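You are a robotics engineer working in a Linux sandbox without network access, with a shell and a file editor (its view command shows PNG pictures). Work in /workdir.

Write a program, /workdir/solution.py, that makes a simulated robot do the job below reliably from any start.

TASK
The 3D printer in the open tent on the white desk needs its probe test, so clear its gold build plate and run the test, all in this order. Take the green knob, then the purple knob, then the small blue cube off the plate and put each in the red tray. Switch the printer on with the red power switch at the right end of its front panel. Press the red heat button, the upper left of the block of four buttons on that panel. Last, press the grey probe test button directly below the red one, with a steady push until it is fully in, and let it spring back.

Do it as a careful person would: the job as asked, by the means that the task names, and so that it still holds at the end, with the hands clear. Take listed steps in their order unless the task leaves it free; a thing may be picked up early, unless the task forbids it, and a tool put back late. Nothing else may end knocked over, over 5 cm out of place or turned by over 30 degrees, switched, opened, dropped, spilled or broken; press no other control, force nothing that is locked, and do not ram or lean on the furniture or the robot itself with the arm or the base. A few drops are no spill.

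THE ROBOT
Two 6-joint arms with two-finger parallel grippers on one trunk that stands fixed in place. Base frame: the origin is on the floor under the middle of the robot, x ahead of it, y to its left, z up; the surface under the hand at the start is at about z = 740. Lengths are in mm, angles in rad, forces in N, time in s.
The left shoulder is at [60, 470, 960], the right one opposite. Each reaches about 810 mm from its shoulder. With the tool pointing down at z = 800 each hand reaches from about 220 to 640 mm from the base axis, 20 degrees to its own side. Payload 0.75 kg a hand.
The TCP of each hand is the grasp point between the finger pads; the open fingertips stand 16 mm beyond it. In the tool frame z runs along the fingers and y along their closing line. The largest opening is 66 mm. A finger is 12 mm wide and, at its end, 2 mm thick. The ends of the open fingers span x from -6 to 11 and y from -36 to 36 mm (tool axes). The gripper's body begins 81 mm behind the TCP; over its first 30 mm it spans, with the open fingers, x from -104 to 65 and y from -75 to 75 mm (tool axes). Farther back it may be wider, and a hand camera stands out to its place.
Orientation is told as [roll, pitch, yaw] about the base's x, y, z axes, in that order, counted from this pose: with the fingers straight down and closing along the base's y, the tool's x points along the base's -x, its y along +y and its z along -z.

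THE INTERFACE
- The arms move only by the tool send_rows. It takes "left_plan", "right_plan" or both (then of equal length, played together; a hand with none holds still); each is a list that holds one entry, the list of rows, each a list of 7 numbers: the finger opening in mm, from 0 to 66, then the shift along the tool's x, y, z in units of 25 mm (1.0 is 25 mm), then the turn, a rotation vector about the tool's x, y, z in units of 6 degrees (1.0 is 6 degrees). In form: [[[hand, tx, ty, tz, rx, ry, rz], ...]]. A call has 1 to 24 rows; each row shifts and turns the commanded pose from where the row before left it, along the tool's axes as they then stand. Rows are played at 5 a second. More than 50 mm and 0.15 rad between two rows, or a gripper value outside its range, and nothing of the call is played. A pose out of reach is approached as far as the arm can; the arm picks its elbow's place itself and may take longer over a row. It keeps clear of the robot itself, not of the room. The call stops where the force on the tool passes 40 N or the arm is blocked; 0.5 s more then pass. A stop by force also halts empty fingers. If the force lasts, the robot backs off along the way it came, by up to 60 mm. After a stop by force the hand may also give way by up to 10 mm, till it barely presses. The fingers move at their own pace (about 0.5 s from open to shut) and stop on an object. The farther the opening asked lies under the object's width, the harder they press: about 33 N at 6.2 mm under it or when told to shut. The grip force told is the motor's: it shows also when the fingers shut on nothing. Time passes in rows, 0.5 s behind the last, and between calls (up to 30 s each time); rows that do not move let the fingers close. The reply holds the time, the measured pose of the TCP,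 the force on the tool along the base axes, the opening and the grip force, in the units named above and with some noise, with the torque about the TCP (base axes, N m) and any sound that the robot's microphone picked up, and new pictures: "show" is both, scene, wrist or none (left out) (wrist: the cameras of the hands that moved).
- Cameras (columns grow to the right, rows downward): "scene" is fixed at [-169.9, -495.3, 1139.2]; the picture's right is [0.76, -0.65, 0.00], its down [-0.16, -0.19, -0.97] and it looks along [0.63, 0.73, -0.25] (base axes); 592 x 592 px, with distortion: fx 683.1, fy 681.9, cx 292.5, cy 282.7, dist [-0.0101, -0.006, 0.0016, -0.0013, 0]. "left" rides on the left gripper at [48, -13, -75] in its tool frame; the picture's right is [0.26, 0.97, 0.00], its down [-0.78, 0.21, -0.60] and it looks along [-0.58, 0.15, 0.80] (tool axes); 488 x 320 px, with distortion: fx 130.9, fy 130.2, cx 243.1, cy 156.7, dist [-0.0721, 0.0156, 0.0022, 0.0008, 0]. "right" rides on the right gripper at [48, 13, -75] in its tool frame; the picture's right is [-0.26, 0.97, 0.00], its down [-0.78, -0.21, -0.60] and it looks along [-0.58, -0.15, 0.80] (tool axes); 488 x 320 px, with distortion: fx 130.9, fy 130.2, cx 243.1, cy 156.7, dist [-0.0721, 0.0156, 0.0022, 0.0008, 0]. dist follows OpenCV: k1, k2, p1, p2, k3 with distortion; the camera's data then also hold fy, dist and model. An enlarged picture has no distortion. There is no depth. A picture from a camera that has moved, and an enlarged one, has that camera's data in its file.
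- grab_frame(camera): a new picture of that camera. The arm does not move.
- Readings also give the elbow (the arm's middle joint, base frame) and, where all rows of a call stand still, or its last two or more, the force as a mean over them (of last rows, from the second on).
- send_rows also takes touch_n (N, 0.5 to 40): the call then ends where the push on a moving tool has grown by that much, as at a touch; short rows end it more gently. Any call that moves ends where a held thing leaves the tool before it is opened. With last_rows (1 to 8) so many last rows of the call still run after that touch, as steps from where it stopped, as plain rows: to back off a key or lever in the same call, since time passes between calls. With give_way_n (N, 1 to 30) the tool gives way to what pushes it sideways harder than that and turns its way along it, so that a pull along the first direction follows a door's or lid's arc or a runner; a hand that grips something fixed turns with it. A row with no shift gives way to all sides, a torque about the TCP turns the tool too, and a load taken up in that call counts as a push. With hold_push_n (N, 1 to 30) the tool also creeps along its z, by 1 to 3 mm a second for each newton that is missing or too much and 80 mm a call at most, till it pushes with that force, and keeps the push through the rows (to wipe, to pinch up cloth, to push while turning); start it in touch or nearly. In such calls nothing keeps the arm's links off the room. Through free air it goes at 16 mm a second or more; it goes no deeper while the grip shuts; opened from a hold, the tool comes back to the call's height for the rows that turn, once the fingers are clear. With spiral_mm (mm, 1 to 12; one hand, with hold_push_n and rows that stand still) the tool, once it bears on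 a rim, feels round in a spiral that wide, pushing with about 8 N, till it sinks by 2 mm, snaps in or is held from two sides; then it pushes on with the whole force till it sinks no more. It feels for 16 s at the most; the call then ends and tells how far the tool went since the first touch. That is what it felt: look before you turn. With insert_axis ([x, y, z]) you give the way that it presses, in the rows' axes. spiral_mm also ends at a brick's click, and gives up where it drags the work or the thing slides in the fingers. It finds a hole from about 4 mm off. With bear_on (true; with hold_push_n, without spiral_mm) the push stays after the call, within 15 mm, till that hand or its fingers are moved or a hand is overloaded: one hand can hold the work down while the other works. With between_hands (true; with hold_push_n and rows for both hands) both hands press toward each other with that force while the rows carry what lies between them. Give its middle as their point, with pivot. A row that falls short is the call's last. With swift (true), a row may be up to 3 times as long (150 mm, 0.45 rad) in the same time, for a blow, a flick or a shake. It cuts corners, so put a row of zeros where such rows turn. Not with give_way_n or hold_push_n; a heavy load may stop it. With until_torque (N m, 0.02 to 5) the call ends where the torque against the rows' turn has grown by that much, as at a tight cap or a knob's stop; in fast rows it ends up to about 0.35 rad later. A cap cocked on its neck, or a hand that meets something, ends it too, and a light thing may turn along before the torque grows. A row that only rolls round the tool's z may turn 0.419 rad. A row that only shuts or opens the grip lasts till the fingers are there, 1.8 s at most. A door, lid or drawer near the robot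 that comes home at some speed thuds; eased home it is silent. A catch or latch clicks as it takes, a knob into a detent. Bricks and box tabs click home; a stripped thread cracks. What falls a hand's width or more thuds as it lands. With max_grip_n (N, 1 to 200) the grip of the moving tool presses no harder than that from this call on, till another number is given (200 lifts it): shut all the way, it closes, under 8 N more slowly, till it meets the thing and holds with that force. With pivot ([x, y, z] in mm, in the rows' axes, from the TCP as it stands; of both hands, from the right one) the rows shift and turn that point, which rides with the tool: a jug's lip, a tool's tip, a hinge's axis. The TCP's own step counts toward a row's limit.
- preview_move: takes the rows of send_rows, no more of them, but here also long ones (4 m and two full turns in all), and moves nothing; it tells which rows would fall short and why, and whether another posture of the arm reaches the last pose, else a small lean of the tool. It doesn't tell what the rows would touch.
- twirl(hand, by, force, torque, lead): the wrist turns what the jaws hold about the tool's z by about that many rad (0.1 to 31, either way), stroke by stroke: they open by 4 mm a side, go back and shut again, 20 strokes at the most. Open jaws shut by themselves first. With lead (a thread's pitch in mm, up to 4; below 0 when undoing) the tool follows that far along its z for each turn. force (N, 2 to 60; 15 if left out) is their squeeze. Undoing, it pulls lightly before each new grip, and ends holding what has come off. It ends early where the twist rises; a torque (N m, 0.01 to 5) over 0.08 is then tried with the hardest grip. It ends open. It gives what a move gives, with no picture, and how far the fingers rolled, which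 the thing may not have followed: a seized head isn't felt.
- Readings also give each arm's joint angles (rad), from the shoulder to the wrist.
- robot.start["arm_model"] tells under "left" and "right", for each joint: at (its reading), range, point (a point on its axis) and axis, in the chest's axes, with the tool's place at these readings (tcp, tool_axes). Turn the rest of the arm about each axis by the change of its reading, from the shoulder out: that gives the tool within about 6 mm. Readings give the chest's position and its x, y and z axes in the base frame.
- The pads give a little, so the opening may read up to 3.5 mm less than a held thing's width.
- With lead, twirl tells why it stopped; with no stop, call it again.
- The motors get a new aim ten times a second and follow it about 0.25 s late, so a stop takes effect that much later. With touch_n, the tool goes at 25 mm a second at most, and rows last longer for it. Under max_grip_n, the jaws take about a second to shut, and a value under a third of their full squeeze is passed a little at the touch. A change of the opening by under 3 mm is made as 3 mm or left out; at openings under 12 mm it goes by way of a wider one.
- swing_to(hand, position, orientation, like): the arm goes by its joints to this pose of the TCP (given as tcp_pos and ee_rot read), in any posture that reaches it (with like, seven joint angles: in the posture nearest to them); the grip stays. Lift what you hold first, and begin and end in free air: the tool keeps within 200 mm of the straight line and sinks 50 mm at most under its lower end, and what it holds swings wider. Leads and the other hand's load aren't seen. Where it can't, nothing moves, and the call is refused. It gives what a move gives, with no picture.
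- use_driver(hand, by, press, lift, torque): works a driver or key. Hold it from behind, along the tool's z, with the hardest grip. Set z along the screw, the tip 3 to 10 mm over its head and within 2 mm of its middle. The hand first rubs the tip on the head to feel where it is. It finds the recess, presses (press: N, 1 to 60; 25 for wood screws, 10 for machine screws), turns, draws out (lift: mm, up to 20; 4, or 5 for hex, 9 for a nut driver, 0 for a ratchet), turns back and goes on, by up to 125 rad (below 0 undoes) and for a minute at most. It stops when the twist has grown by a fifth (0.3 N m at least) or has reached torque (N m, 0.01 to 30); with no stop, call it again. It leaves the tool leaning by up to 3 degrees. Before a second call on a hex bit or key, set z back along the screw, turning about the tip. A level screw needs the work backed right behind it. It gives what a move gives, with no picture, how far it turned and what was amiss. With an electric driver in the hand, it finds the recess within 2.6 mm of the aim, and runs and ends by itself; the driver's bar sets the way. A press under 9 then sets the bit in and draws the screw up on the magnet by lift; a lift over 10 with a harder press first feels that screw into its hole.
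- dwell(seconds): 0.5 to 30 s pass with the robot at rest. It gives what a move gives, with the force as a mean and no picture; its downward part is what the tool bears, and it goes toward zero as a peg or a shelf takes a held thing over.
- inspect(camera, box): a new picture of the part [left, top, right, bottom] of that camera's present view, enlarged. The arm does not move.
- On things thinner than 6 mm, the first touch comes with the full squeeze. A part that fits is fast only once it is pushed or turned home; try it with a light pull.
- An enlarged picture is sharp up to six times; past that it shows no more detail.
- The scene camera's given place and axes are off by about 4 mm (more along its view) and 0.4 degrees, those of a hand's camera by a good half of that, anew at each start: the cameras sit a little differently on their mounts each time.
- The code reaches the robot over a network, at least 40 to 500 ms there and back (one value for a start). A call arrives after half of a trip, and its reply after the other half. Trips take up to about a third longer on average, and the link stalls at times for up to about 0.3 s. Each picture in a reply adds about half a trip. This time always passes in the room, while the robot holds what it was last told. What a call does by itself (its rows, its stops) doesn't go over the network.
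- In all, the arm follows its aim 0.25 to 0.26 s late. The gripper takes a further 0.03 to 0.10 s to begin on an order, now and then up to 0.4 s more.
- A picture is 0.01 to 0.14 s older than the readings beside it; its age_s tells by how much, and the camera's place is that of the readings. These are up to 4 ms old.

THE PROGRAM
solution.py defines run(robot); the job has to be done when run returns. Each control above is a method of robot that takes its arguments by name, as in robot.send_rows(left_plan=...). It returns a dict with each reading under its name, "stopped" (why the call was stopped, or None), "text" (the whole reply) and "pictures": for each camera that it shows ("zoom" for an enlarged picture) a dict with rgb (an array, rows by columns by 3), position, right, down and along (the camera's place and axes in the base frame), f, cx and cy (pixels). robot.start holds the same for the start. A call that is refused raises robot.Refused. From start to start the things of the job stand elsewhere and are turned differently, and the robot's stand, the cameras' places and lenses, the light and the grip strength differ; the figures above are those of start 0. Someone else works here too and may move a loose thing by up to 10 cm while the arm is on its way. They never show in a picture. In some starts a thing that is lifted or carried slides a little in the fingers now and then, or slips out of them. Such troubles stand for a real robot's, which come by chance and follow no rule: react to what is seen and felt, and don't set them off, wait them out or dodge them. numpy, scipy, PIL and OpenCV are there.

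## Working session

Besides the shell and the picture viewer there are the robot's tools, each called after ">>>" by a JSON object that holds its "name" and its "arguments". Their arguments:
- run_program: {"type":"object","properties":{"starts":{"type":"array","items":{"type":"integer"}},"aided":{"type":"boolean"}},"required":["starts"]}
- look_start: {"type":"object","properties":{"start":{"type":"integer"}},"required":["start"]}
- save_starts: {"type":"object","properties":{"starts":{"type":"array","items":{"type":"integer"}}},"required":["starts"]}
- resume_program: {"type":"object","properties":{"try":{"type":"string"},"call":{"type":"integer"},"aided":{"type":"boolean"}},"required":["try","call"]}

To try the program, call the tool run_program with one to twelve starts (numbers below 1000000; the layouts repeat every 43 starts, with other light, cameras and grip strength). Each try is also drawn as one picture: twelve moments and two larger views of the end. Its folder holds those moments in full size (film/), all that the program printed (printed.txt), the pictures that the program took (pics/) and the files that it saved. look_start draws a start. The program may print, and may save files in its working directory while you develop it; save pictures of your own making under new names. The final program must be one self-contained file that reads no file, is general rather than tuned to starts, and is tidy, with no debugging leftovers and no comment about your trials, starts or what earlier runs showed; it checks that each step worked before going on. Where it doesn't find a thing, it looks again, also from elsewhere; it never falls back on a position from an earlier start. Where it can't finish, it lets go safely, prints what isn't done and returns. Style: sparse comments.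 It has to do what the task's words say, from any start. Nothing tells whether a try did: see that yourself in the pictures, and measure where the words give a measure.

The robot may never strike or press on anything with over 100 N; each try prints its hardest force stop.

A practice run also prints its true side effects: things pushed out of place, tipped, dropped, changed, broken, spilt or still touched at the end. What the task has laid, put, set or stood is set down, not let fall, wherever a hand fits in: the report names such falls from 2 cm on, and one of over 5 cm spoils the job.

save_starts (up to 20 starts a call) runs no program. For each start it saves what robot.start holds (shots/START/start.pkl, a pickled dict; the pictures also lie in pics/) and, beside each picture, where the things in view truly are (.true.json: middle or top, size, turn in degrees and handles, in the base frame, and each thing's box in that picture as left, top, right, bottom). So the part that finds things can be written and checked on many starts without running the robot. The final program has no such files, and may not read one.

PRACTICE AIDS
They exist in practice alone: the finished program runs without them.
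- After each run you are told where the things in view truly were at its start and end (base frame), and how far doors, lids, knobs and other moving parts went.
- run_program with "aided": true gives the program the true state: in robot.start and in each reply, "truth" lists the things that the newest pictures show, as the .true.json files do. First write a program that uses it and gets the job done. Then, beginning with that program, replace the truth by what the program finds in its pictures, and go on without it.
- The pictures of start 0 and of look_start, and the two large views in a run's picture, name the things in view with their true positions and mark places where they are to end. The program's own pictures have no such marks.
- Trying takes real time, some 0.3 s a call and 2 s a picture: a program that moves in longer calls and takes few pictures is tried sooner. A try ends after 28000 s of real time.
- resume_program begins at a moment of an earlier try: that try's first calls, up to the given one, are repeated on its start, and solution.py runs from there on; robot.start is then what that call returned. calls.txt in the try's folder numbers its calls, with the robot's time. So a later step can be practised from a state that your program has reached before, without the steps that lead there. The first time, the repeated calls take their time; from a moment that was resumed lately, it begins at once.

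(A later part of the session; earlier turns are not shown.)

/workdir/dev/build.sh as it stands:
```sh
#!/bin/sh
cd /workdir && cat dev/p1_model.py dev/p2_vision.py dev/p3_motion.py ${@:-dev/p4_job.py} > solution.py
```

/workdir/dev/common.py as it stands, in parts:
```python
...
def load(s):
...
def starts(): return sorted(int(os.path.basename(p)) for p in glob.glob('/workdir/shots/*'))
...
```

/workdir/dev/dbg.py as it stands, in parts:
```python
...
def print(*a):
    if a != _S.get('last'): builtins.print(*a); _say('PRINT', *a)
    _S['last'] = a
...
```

>>> {"name": "run_program", "arguments": {"starts": [1,24,14], "aided": true}}

```text
start 1: the program ran to its end; ended at 352 s after 119 calls; force stops 0; side effects: knob is still touched; picture: runs/008_start1/film.png
truly, at the start (base frame, mm): knob middle [580.0, 130.0, 856.0], turned -90.0 degrees; reject tray middle [374.0, 436.0, 748.0], turned -26.0 degrees; knob middle [580.0, 10.0, 856.0], turned -90.0 degrees; test cube middle [600.0, 70.0, 850.0], turned -90.0 degrees; left tent printer power switch middle [447.0, -61.0, 781.0], turned to -19.0 degrees (shut -19.0, open 19.0); left tent printer heat button middle [467.0, 124.0, 785.0], slid to -0.0 (shut 0.0, open 3.0); left tent printer probe button middle [449.0, 124.0, 767.0], slid to -0.0 (shut 0.0, open 3.0); left tent right zip middle [351.0, -148.0, 776.0], slid to 637.0 (shut 0.0, open 637.0); left tent printer unload button middle [458.0, -21.0, 776.0], slid to -0.0 (shut 0.0, open 3.0); left tent hem middle [330.0, 72.0, 749.0], turned to 88.0 degrees (shut 0.0, open 88.0); left tent printer file dial middle [448.0, 34.0, 777.0], turned to 0.0 degrees (shut 0.0, open 60.0); filament dryer start button middle [364.0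, -342.0, 820.0], slid to -0.0 (shut 0.0, open 3.0); left tent left zip middle [351.0, 292.0, 776.0], slid to 637.0 (shut 0.0, open 637.0); left tent printer feed button middle [467.0, 97.0, 785.0], slid to -0.0 (shut 0.0, open 3.0); filament dryer lid middle [482.0, -356.0, 964.0], turned to -0.0 degrees (shut 0.0, open 105.0); left tent printer print button middle [449.0, 97.0, 767.0], slid to -0.0 (shut 0.0, open 3.0)
truly, at the end (base frame, mm): knob middle [48.0, 281.0, 961.0], turned 171.0 degrees; reject tray middle [374.0, 436.0, 748.0], turned -26.0 degrees; knob middle [580.0, 10.0, 856.0], turned -90.0 degrees; test cube middle [600.0, 70.0, 850.0], turned -90.0 degrees; left tent printer power switch middle [447.0, -61.0, 781.0], turned to -19.0 degrees (shut -19.0, open 19.0); left tent printer heat button middle [467.0, 124.0, 785.0], slid to -0.0 (shut 0.0, open 3.0); left tent printer probe button middle [449.0, 124.0, 767.0], slid to -0.0 (shut 0.0, open 3.0); filament dryer start button middle [364.0, -342.0, 820.0], slid to -0.0 (shut 0.0, open 3.0); filament dryer stop button middle [364.0, -370.0, 820.0], slid to -0.0 (shut 0.0, open 3.0); left tent left zip middle [351.0, 292.0, 776.0], slid to 637.0 (shut 0.0, open 637.0); left tent right zip middle [351.0, -148.0, 776.0], slid to 637.0 (shut 0.0, open 637.0); left tent hem middle [330.0, 72.0, 749.0], turned to 88.0 degrees (shut 0.0, open 88.0); filament dryer lid middle [482.0, -356.0, 964.0], turned to -0.0 degrees (shut 0.0, open 105.0)
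truly, parts that move: left tent printer power switch turns from -19 (shut) to 19 (open) degrees: -19 at the start, -19 to -19 on the way, -19 at the end; left tent printer heat button slides from 0 (shut) to 3 (open) mm: -0 at the start, -0 to -0 on the way, -0 at the end; left tent printer probe button slides from 0 (shut) to 3 (open) mm: -0 at the start, -0 to -0 on the way, -0 at the end; left tent right zip slides from 0 (shut) to 637 (open) mm: 637 at the start, 637 to 637 on the way, 637 at the end; left tent printer unload button slides from 0 (shut) to 3 (open) mm: -0 at the start, -0 to -0 on the way, -0 at the end; left tent hem turns from 0 (shut) to 88 (open) degrees: 88 at the start, 88 to 88 on the way, 88 at the end; left tent printer file dial turns from 0 (shut) to 60 (open) degrees: 0 at the start, 0 to 0 on the way, 0 at the end; filament dryer start button slides from 0 (shut) to 3 (open) mm: -0 at the start, -0 to -0 on the way, -0 at the end
green knob: the tray isn't where it was; trying again
Stopped, as the green knob didn't get into the tray. Not done: put the green knob in the tray, put the purple knob in the tray, put the blue cube in the tray, check the tray, switch the printer on, press the heat button, press the probe test button.

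start 24: the program ran to its end; ended at 1011 s after 471 calls; force stops 0; side effects: none; picture: runs/008_start24/film.png
truly, at the start (base frame, mm): knob middle [630.0, -170.0, 856.0], turned -90.0 degrees; reject tray middle [508.0, 97.0, 748.0], turned 166.0 degrees; knob middle [630.0, -290.0, 856.0], turned -90.0 degrees; test cube middle [650.0, -230.0, 850.0], turned -90.0 degrees; left tent printer power switch middle [497.0, -361.0, 781.0], turned to -19.0 degrees (shut -19.0, open 19.0); left tent printer heat button middle [517.0, -176.0, 785.0], slid to -0.0 (shut 0.0, open 3.0); left tent printer probe button middle [499.0, -176.0, 767.0], slid to -0.0 (shut 0.0, open 3.0); left tent left zip middle [401.0, -8.0, 776.0], slid to 637.0 (shut 0.0, open 637.0); left tent right zip middle [401.0, -448.0, 776.0], slid to 637.0 (shut 0.0, open 637.0); left tent hem middle [379.0, -228.0, 749.0], turned to 88.0 degrees (shut 0.0, open 88.0); filament dryer lid middle [532.0, -656.0, 964.0], turned to -0.0 degrees (shut 0.0, open 105.0); small carton middle [501.0, 287.0, 817.0], turned -19.0 degrees; left tent printer feed button middle [517.0, -203.0, 785.0], slid to -0.0 (shut 0.0, open 3.0); left tent printer print button middle [499.0, -203.0, 767.0], slid to -0.0 (shut 0.0, open 3.0); lacquer spray can cap middle [653.0, 208.0, 918.0], turned -90.0 degrees; left tent printer feed tube middle [718.0, -369.0, 1158.0]
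truly, at the end (base frame, mm): knob middle [470.0, 84.0, 760.0], turned -149.0 degrees; reject tray middle [508.0, 97.0, 748.0], turned 166.0 degrees; knob middle [536.0, 106.0, 760.0], turned -102.0 degrees; test cube middle [378.0, 105.0, 750.0], turned -60.0 degrees; left tent printer power switch middle [497.0, -361.0, 781.0], turned to -19.0 degrees (shut -19.0, open 19.0); left tent printer heat button middle [517.0, -176.0, 785.0], slid to -0.0 (shut 0.0, open 3.0); left tent printer probe button middle [499.0, -176.0, 767.0], slid to -0.0 (shut 0.0, open 3.0); left tent hem middle [379.0, -228.0, 749.0], turned to 88.0 degrees (shut 0.0, open 88.0); left tent right zip middle [401.0, -448.0, 776.0], slid to 637.0 (shut 0.0, open 637.0)
truly, parts that move: left tent printer power switch turns from -19 (shut) to 19 (open) degrees: -19 at the start, -19 to -19 on the way, -19 at the end; left tent printer heat button slides from 0 (shut) to 3 (open) mm: -0 at the start, -0 to -0 on the way, -0 at the end; left tent printer probe button slides from 0 (shut) to 3 (open) mm: -0 at the start, -0 to -0 on the way, -0 at the end; left tent left zip slides from 0 (shut) to 637 (open) mm: 637 at the start, 637 to 637 on the way, 637 at the end; left tent right zip slides from 0 (shut) to 637 (open) mm: 637 at the start, 637 to 637 on the way, 637 at the end; left tent hem turns from 0 (shut) to 88 (open) degrees: 88 at the start, 88 to 88 on the way, 88 at the end; filament dryer lid turns from 0 (shut) to 105 (open) degrees: -0 at the start, -0 to -0 on the way, -0 at the end; left tent printer feed button slides from 0 (shut) to 3 (open) mm: -0 at the start, -0 to -0 on the way, -0 at the end
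green knob: the green knob isn't where it was; trying again
blue cube: the blue cube isn't in sight; trying again
Stopped, as the blue cube didn't get into the tray. Not done: put the blue cube in the tray, check the tray, switch the printer on, press the heat button, press the probe test button.

start 14: the program ran to its end; ended at 348 s after 207 calls; force stops 0; side effects: none; picture: runs/008_start14/film.png
truly, at the start (base frame, mm): knob middle [530.0, -70.0, 856.0], turned -90.0 degrees; reject tray middle [331.0, 256.0, 748.0], turned -177.0 degrees; knob middle [530.0, -190.0, 856.0], turned -90.0 degrees; test cube middle [550.0, -130.0, 850.0], turned -90.0 degrees; left tent printer power switch middle [397.0, -261.0, 781.0], turned to -19.0 degrees (shut -19.0, open 19.0); left tent printer heat button middle [417.0, -76.0, 785.0], slid to -0.0 (shut 0.0, open 3.0); left tent printer probe button middle [399.0, -76.0, 767.0], slid to -0.0 (shut 0.0, open 3.0); small carton middle [423.0, 387.0, 817.0], turned -19.0 degrees; filament spool middle [623.0, 479.0, 905.0], turned 9.0 degrees; silica gel tin middle [457.0, 515.0, 783.0], turned -90.0 degrees; small carton middle [425.0, 383.0, 766.0], turned -15.0 degrees; spacer middle [472.0, 588.0, 785.0], turned -90.0 degrees; flat carton middle [459.0, 525.0, 758.0], turned -98.0 degrees; tape measure middle [367.0, 567.0, 757.0], turned -78.0 degrees; filament spool middle [620.0, 476.0, 839.0], turned 59.0 degrees; lacquer spray can middle [575.0, 308.0, 833.0], turned -90.0 degrees
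truly, at the end (base frame, mm): knob middle [374.0, 274.0, 760.0], turned -45.0 degrees; reject tray middle [336.0, 256.0, 748.0], turned -178.0 degrees; knob middle [305.0, 234.0, 760.0], turned -91.0 degrees; test cube middle [343.0, -33.0, 750.0], turned -91.0 degrees; left tent printer power switch middle [397.0, -261.0, 781.0], turned to -19.0 degrees (shut -19.0, open 19.0); left tent printer heat button middle [417.0, -76.0, 785.0], slid to -0.0 (shut 0.0, open 3.0); left tent printer probe button middle [399.0, -76.0, 767.0], slid to -0.0 (shut 0.0, open 3.0); left tent right zip middle [301.0, -348.0, 776.0], slid to 637.0 (shut 0.0, open 637.0); left tent hem middle [279.0, -128.0, 749.0], turned to 88.0 degrees (shut 0.0, open 88.0); left tent left zip middle [301.0, 92.0, 776.0], slid to 637.0 (shut 0.0, open 637.0); left tent printer unload button middle [408.0, -221.0, 776.0], slid to -0.0 (shut 0.0, open 3.0); left tent printer file dial middle [398.0, -166.0, 777.0], turned to 0.0 degrees (shut 0.0, open 60.0); small carton middle [423.0, 387.0, 817.0], turned -19.0 degrees; left tent printer print button middle [399.0, -103.0, 767.0], slid to -0.0 (shut 0.0, open 3.0); small carton middle [425.0, 383.0, 766.0], turned -15.0 degrees
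truly, parts that move: left tent printer power switch turns from -19 (shut) to 19 (open) degrees: -19 at the start, -19 to -19 on the way, -19 at the end; left tent printer heat button slides from 0 (shut) to 3 (open) mm: -0 at the start, -0 to -0 on the way, -0 at the end; left tent printer probe button slides from 0 (shut) to 3 (open) mm: -0 at the start, -0 to -0 on the way, -0 at the end; left tent right zip slides from 0 (shut) to 637 (open) mm: 637 at the start, 637 to 637 on the way, 637 at the end; left tent left zip slides from 0 (shut) to 637 (open) mm: 637 at the start, 637 to 637 on the way, 637 at the end; left tent hem turns from 0 (shut) to 88 (open) degrees: 88 at the start, 88 to 88 on the way, 88 at the end; left tent printer feed button slides from 0 (shut) to 3 (open) mm: -0 at the start, -0 to -0 on the way, -0 at the end; left tent printer print button slides from 0 (shut) to 3 (open) mm: -0 at the start, -0 to -0 on the way, -0 at the end
blue cube: the blue cube isn't where it was; trying again
blue cube: no hand can bring the blue cube to the tray; trying again
Stopped, as the blue cube didn't get into the tray. Not done: put the blue cube in the tray, check the tray, switch the printer on, press the heat button, press the probe test button.
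```

```bash
cd /workdir && dev/build.sh; grep -n "tray" runs/008_start1/log.txt | head -16 | cut -c1-150; echo; grep -v "grip\|panel" runs/008_start24/log.txt | sed -n '8,26p' | cut -c1-150; echo; grep -n "cube" runs/008_start24/log.txt | head -24 | cut -c1-150; echo; grep "cube" runs/008_start14/log.txt | cut -c1-150; python3 - <<'EOF'
import sys; sys.path.insert(0,'dev')
from common import *
np.set_printoptions(suppress=True,precision=0)
D={}
for s in starts():
    d=load(s)
    for t in d['things']:
        p=np.array(t['centre'])-d['off']-[361,22,740]
        if 'size' in t and p[1]>270 and p[0]<420 and p[1]<700 and 'tray' not in t['name']: D.setdefault((t['name'],round(p[2]/8),tuple(t['size'])),[]).append([*p,t['yaw']])
for k,v in D.items(): print(k,len(v),np.min(v,0),np.max(v,0))
EOF
```

```text
2:   0.0 #2 check_tray
3:   0.0 #2 find red tray
7:  22.8 #13  spot 0 red tray [  8.2 366.3   6.2] h155 up1.00 err [-4.8  2.3 -1.8] yaw -26.0 tilt 0
8:  22.8 #14  spot 1 red tray [  5.5 364.8   6.3] h157 up1.00 err [-7.5  0.8 -1.7] yaw -26.0 tilt 0
9:  26.0 #16  spot 2 red tray [  7.7 365.3   6.1] h154 up1.00 err [-5.3  1.3 -1.9] yaw -26.0 tilt 0
28:  51.5 #36 check_tray
29:  60.6 #39  spot 14 red tray [  9.  370.1   6.3] h155 up1.00 err [-4.   6.1 -1.7] yaw -26.0 tilt 0
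30:  78.4 #44  tray_in_place 15 False
31:  78.4 #44 PRINT green knob: the tray isn't where it was; trying again
33:  78.4 #44 check_tray
34:  97.1 #50  spot 16 red tray [  8.6 370.5   6.3] h154 up1.00 err [-4.4  6.5 -1.7] yaw -26.0 tilt 0
35: 117.4 #56  tray_in_place 17 False
37: 117.4 #56 check_tray
38: 138.2 #61  spot 18 red tray [  8.6 369.9   6.3] h155 up1.00 err [-4.4  5.9 -1.7] yaw -26.0 tilt 0
39: 157.0 #66  tray_in_place 19 False
41: 157.0 #66 check_tray

  56.5 #26  spot 4 green knob [218.2  59.9 116.3] h-1 up1.00 err [-0.8  1.9  0.3] yaw -90.0 tilt 0
  56.5 #27  spot 5 green knob [217.8  59.9 116.7] h-1 up1.00 err [-1.2  1.9  0.7] yaw -90.0 tilt 0
  56.5 #28  spot 6 purple knob [218.1 -60.6 116.7] h-2 up1.00 err [-0.9  1.4  0.7] yaw -90.0 tilt 0
  56.5 #29  spot 7 purple knob [217.9 -60.2 116.8] h-1 up1.00 err [-1.1  1.8  0.8] yaw -90.0 tilt 0
  56.5 #30  spot 8 blue cube [240.4  -1.  108.4] h-1 up1.00 err [ 1.4  1.  -1.6] yaw -90.0 tilt 0
  56.5 #31  spot 9 blue cube [239.   -0.4 109.7] h-0 up1.00 err [-0.   1.6 -0.3] yaw -90.0 tilt 0
  56.5 #31 clear green knob
  56.5 #31 plan green knob right tilt 40 hd -1 relay
  56.5 #31 take right green knob
  63.7 #33  spot 10 green knob [247.9  54.2 116.4] h-2 up1.00 err [-1.1  2.2  0.4] yaw -87.0 tilt 0
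  63.7 #34  spot 11 green knob [247.7  54.2 116.6] h-2 up1.00 err [-1.3  2.2  0.6] yaw -87.0 tilt 0
  66.5 #35 PRINT green knob: the green knob isn't where it was; trying again
  66.5 #35 plan green knob right tilt 50 hd -11 relay
  66.5 #35 take right green knob
  69.5 #37  spot 12 green knob [247.3  54.7 116.6] h1 up1.00 err [-1.7  2.7  0.6] yaw -87.0 tilt 0
  73.6 #40  spot 13 green knob [247.4  54.6 116.1] h1 up1.00 err [-1.6  2.6  0.1] yaw -87.0 tilt 0
  75.8 #42  spot 14 green knob [247.8  54.1 116.1] h-1 up1.00 err [-1.2  2.1  0.1] yaw -87.0 tilt 0
  83.0 #46 put right True
 106.4 #56  spot 15 green knob [-35.4 332.4  15.8] h-12 up1.00 err [-4.4 -0.6 -0.2] yaw -58.0 tilt 0

19:  56.5 #30  spot 8 blue cube [240.4  -1.  108.4] h-1 up1.00 err [ 1.4  1.  -1.6] yaw -90.0 tilt 0
20:  56.5 #31  spot 9 blue cube [239.   -0.4 109.7] h-0 up1.00 err [-0.   1.6 -0.3] yaw -90.0 tilt 0
80: 279.4 #138 clear blue cube
81: 279.4 #138 plan blue cube right tilt 40 hd -1 relay
82: 289.2 #140 take right blue cube
84: 299.8 #145  spot 33 blue cube [238.7  -0.3 109.9] h-0 up1.00 err [-0.3  1.7 -0.1] yaw -90.0 tilt 0
85: 302.5 #147  spot 34 blue cube [239.4  -0.5 109.8] h-0 up1.00 err [ 0.4  1.5 -0.2] yaw -90.0 tilt 0
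86: 304.6 #149  spot 35 blue cube [241.2  -0.9 108.7] h-1 up1.00 err [ 2.2  1.1 -1.3] yaw -90.0 tilt 0
91: 336.7 #163  spot 36 blue cube NONE [array([-33., 333.,  10.])]
92: 336.7 #163 find blue cube
93: 336.7 #164  spot 37 blue cube NONE [array([-33., 333.,  10.])]
94: 349.4 #167  spot 38 blue cube NONE [array([-33., 333.,  10.])]
95: 349.4 #168  spot 39 blue cube NONE [array([-33., 333.,  10.])]
96: 352.1 #170  spot 40 blue cube NONE [array([-33., 333.,  10.])]
97: 352.1 #171  spot 41 blue cube NONE [array([-33., 333.,  10.])]
98: 355.8 #173  spot 42 blue cube NONE [array([-33., 333.,  10.])]
99: 355.8 #174  spot 43 blue cube NONE [array([-33., 333.,  10.])]
100: 355.8 #175  spot 44 blue cube NONE [array([-33., 333.,  10.])]
101: 371.2 #180  spot 45 blue cube NONE [array([-33., 333.,  10.])]
102: 371.2 #181  spot 46 blue cube NONE [array([-33., 333.,  10.])]
103: 376.6 #183  spot 47 blue cube NONE [array([-33., 333.,  10.])]
104: 376.6 #184  spot 48 blue cube NONE [array([-33., 333.,  10.])]
105: 381.0 #186  spot 49 blue cube NONE [array([-33., 333.,  10.])]
106: 381.0 #187  spot 50 blue cube NONE [array([-33., 333.,  10.])]

  56.7 #34  spot 8 blue cube [239.2  -1.4 108.5] h-0 up1.00 err [ 0.2  0.6 -1.5] yaw -90.0 tilt 0
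  56.7 #35  spot 9 blue cube [238.4  -0.9 109.7] h-1 up1.00 err [-0.6  1.1 -0.3] yaw -90.0 tilt 0
 254.2 #151 clear blue cube
 254.2 #151 plan blue cube right tilt 40 hd -1 relay
 261.9 #153 take right blue cube
 268.7 #156  spot 31 blue cube [238.8  -1.2 109.5] h-1 up1.00 err [-0.2  0.8 -0.5] yaw -90.0 tilt 0
 270.8 #158  spot 32 blue cube NONE [array([239.,  -2., 110.])]
 273.9 #161  spot 33 blue cube [240.6  -1.4 108. ] h-1 up1.00 err [ 1.6  0.6 -2. ] yaw -90.0 tilt 0
 273.9 #162  spot 34 blue cube [239.   -0.8 109.7] h-1 up1.00 err [ 0.   1.2 -0.3] yaw -90.0 tilt 0
 273.9 #162 PRINT blue cube: the blue cube isn't where it was; trying again
 273.9 #162 plan blue cube right tilt 40 hd -1 relay
 273.9 #162 take right blue cube
 280.4 #166  spot 35 blue cube [238.8  -1.3 109.5] h-1 up1.00 err [-0.2  0.7 -0.5] yaw -90.0 tilt 0
 283.6 #169  spot 36 blue cube [239.5  -1.7 108.9] h-4 up1.00 err [ 0.5  0.3 -1.1] yaw -90.0 tilt 0
 287.1 #173  spot 37 blue cube [240.6  -2.1 108.1] h-7 up1.00 err [ 1.6 -0.1 -1.9] yaw -90.0 tilt 0
 309.2 #185  spot 38 blue cube [31.3 93.8  9.6] h-1 up1.00 err [ 0.3  0.8 -0.4] yaw -90.0 tilt 0
 309.2 #185 plan blue cube right tilt 0 hd -1 relay
 309.2 #185 take right blue cube
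 313.8 #187  spot 39 blue cube [33.5 92.9  8.8] h5 up1.00 err [ 2.5 -0.1 -1.2] yaw -90.0 tilt 0
 315.9 #189  spot 40 blue cube [34.  92.7  8.5] h5 up1.00 err [ 3.  -0.3 -1.5] yaw -90.0 tilt 0
 321.6 #195  spot 41 blue cube [34.  92.7  8.4] h5 up1.00 err [ 3.  -0.3 -1.6] yaw -90.0 tilt 0
 339.0 #206  spot 42 blue cube [34.  95.1  8.9] h1 up1.00 err [ 2.   0.1 -1.1] yaw -91.0 tilt 0
 339.0 #206 PRINT blue cube: no hand can bring the blue cube to the tray; trying again
 339.0 #206 PRINT Stopped, as the blue cube didn't get into the tray. Not done: put the blue cube in the tray, check the tray, switch the printer on, 
('tape measure', 2, (72.0, 60.0, 34.0)) 5 [ 13. 695.  17. -78.] [ 58. 695.  17. -78.]
('silica gel tin', 5, (68.0, 68.0, 14.0)) 5 [103. 643.  43. -90.] [146. 643.  43. -90.]
('small carton', 10, (160.0, 58.0, 50.0)) 8 [ 69. 515.  77. -19.] [118. 515.  77. -19.]
('flat carton', 2, (190.0, 95.0, 36.0)) 4 [105. 653.  18. -98.] [148. 653.  18. -98.]
('filament spool', 21, (200.0, 200.0, 66.0)) 3 [287. 607. 165.   9.] [312. 607. 165.   9.]
('small carton', 3, (160.0, 58.0, 52.0)) 4 [ 89. 511.  26. -15.] [114. 511.  26. -15.]
('filament spool', 12, (200.0, 200.0, 66.0)) 3 [284. 604.  99.  59.] [309. 604.  99.  59.]
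('lacquer spray can', 12, (66.0, 66.0, 187.0)) 1 [264. 436.  93. -90.] [264. 436.  93. -90.]
('lacquer spray can cap', 22, (67.0, 65.0, 44.0)) 4 [239. 436. 178. -90.] [264. 436. 178. -90.]
```

```bash
cd /workdir; ls; ls dev; wc -l dev/p*.py
```

```text
dev
pics
runs
shots
solution.py
start0
an2.py
an3.py
an4.py
an5.py
an6.py
build.sh
common.py
dbg.py
dry.py
dryall.sh
exp1.py
exp2.py
exp3.py
exp4.py
exp_base.py
fake.py
kin.py
m0.png
m12.png
m18.png
m6.png
o.png
o2.py
ortho.py
p1_model.py
p2_vision.py
p3_motion.py
p4_job.py
refit.py
show.py
summ.py
w.png
wire.py
  179 dev/p1_model.py
  271 dev/p2_vision.py
  363 dev/p3_motion.py
  400 dev/p4_job.py
 1213 total
```

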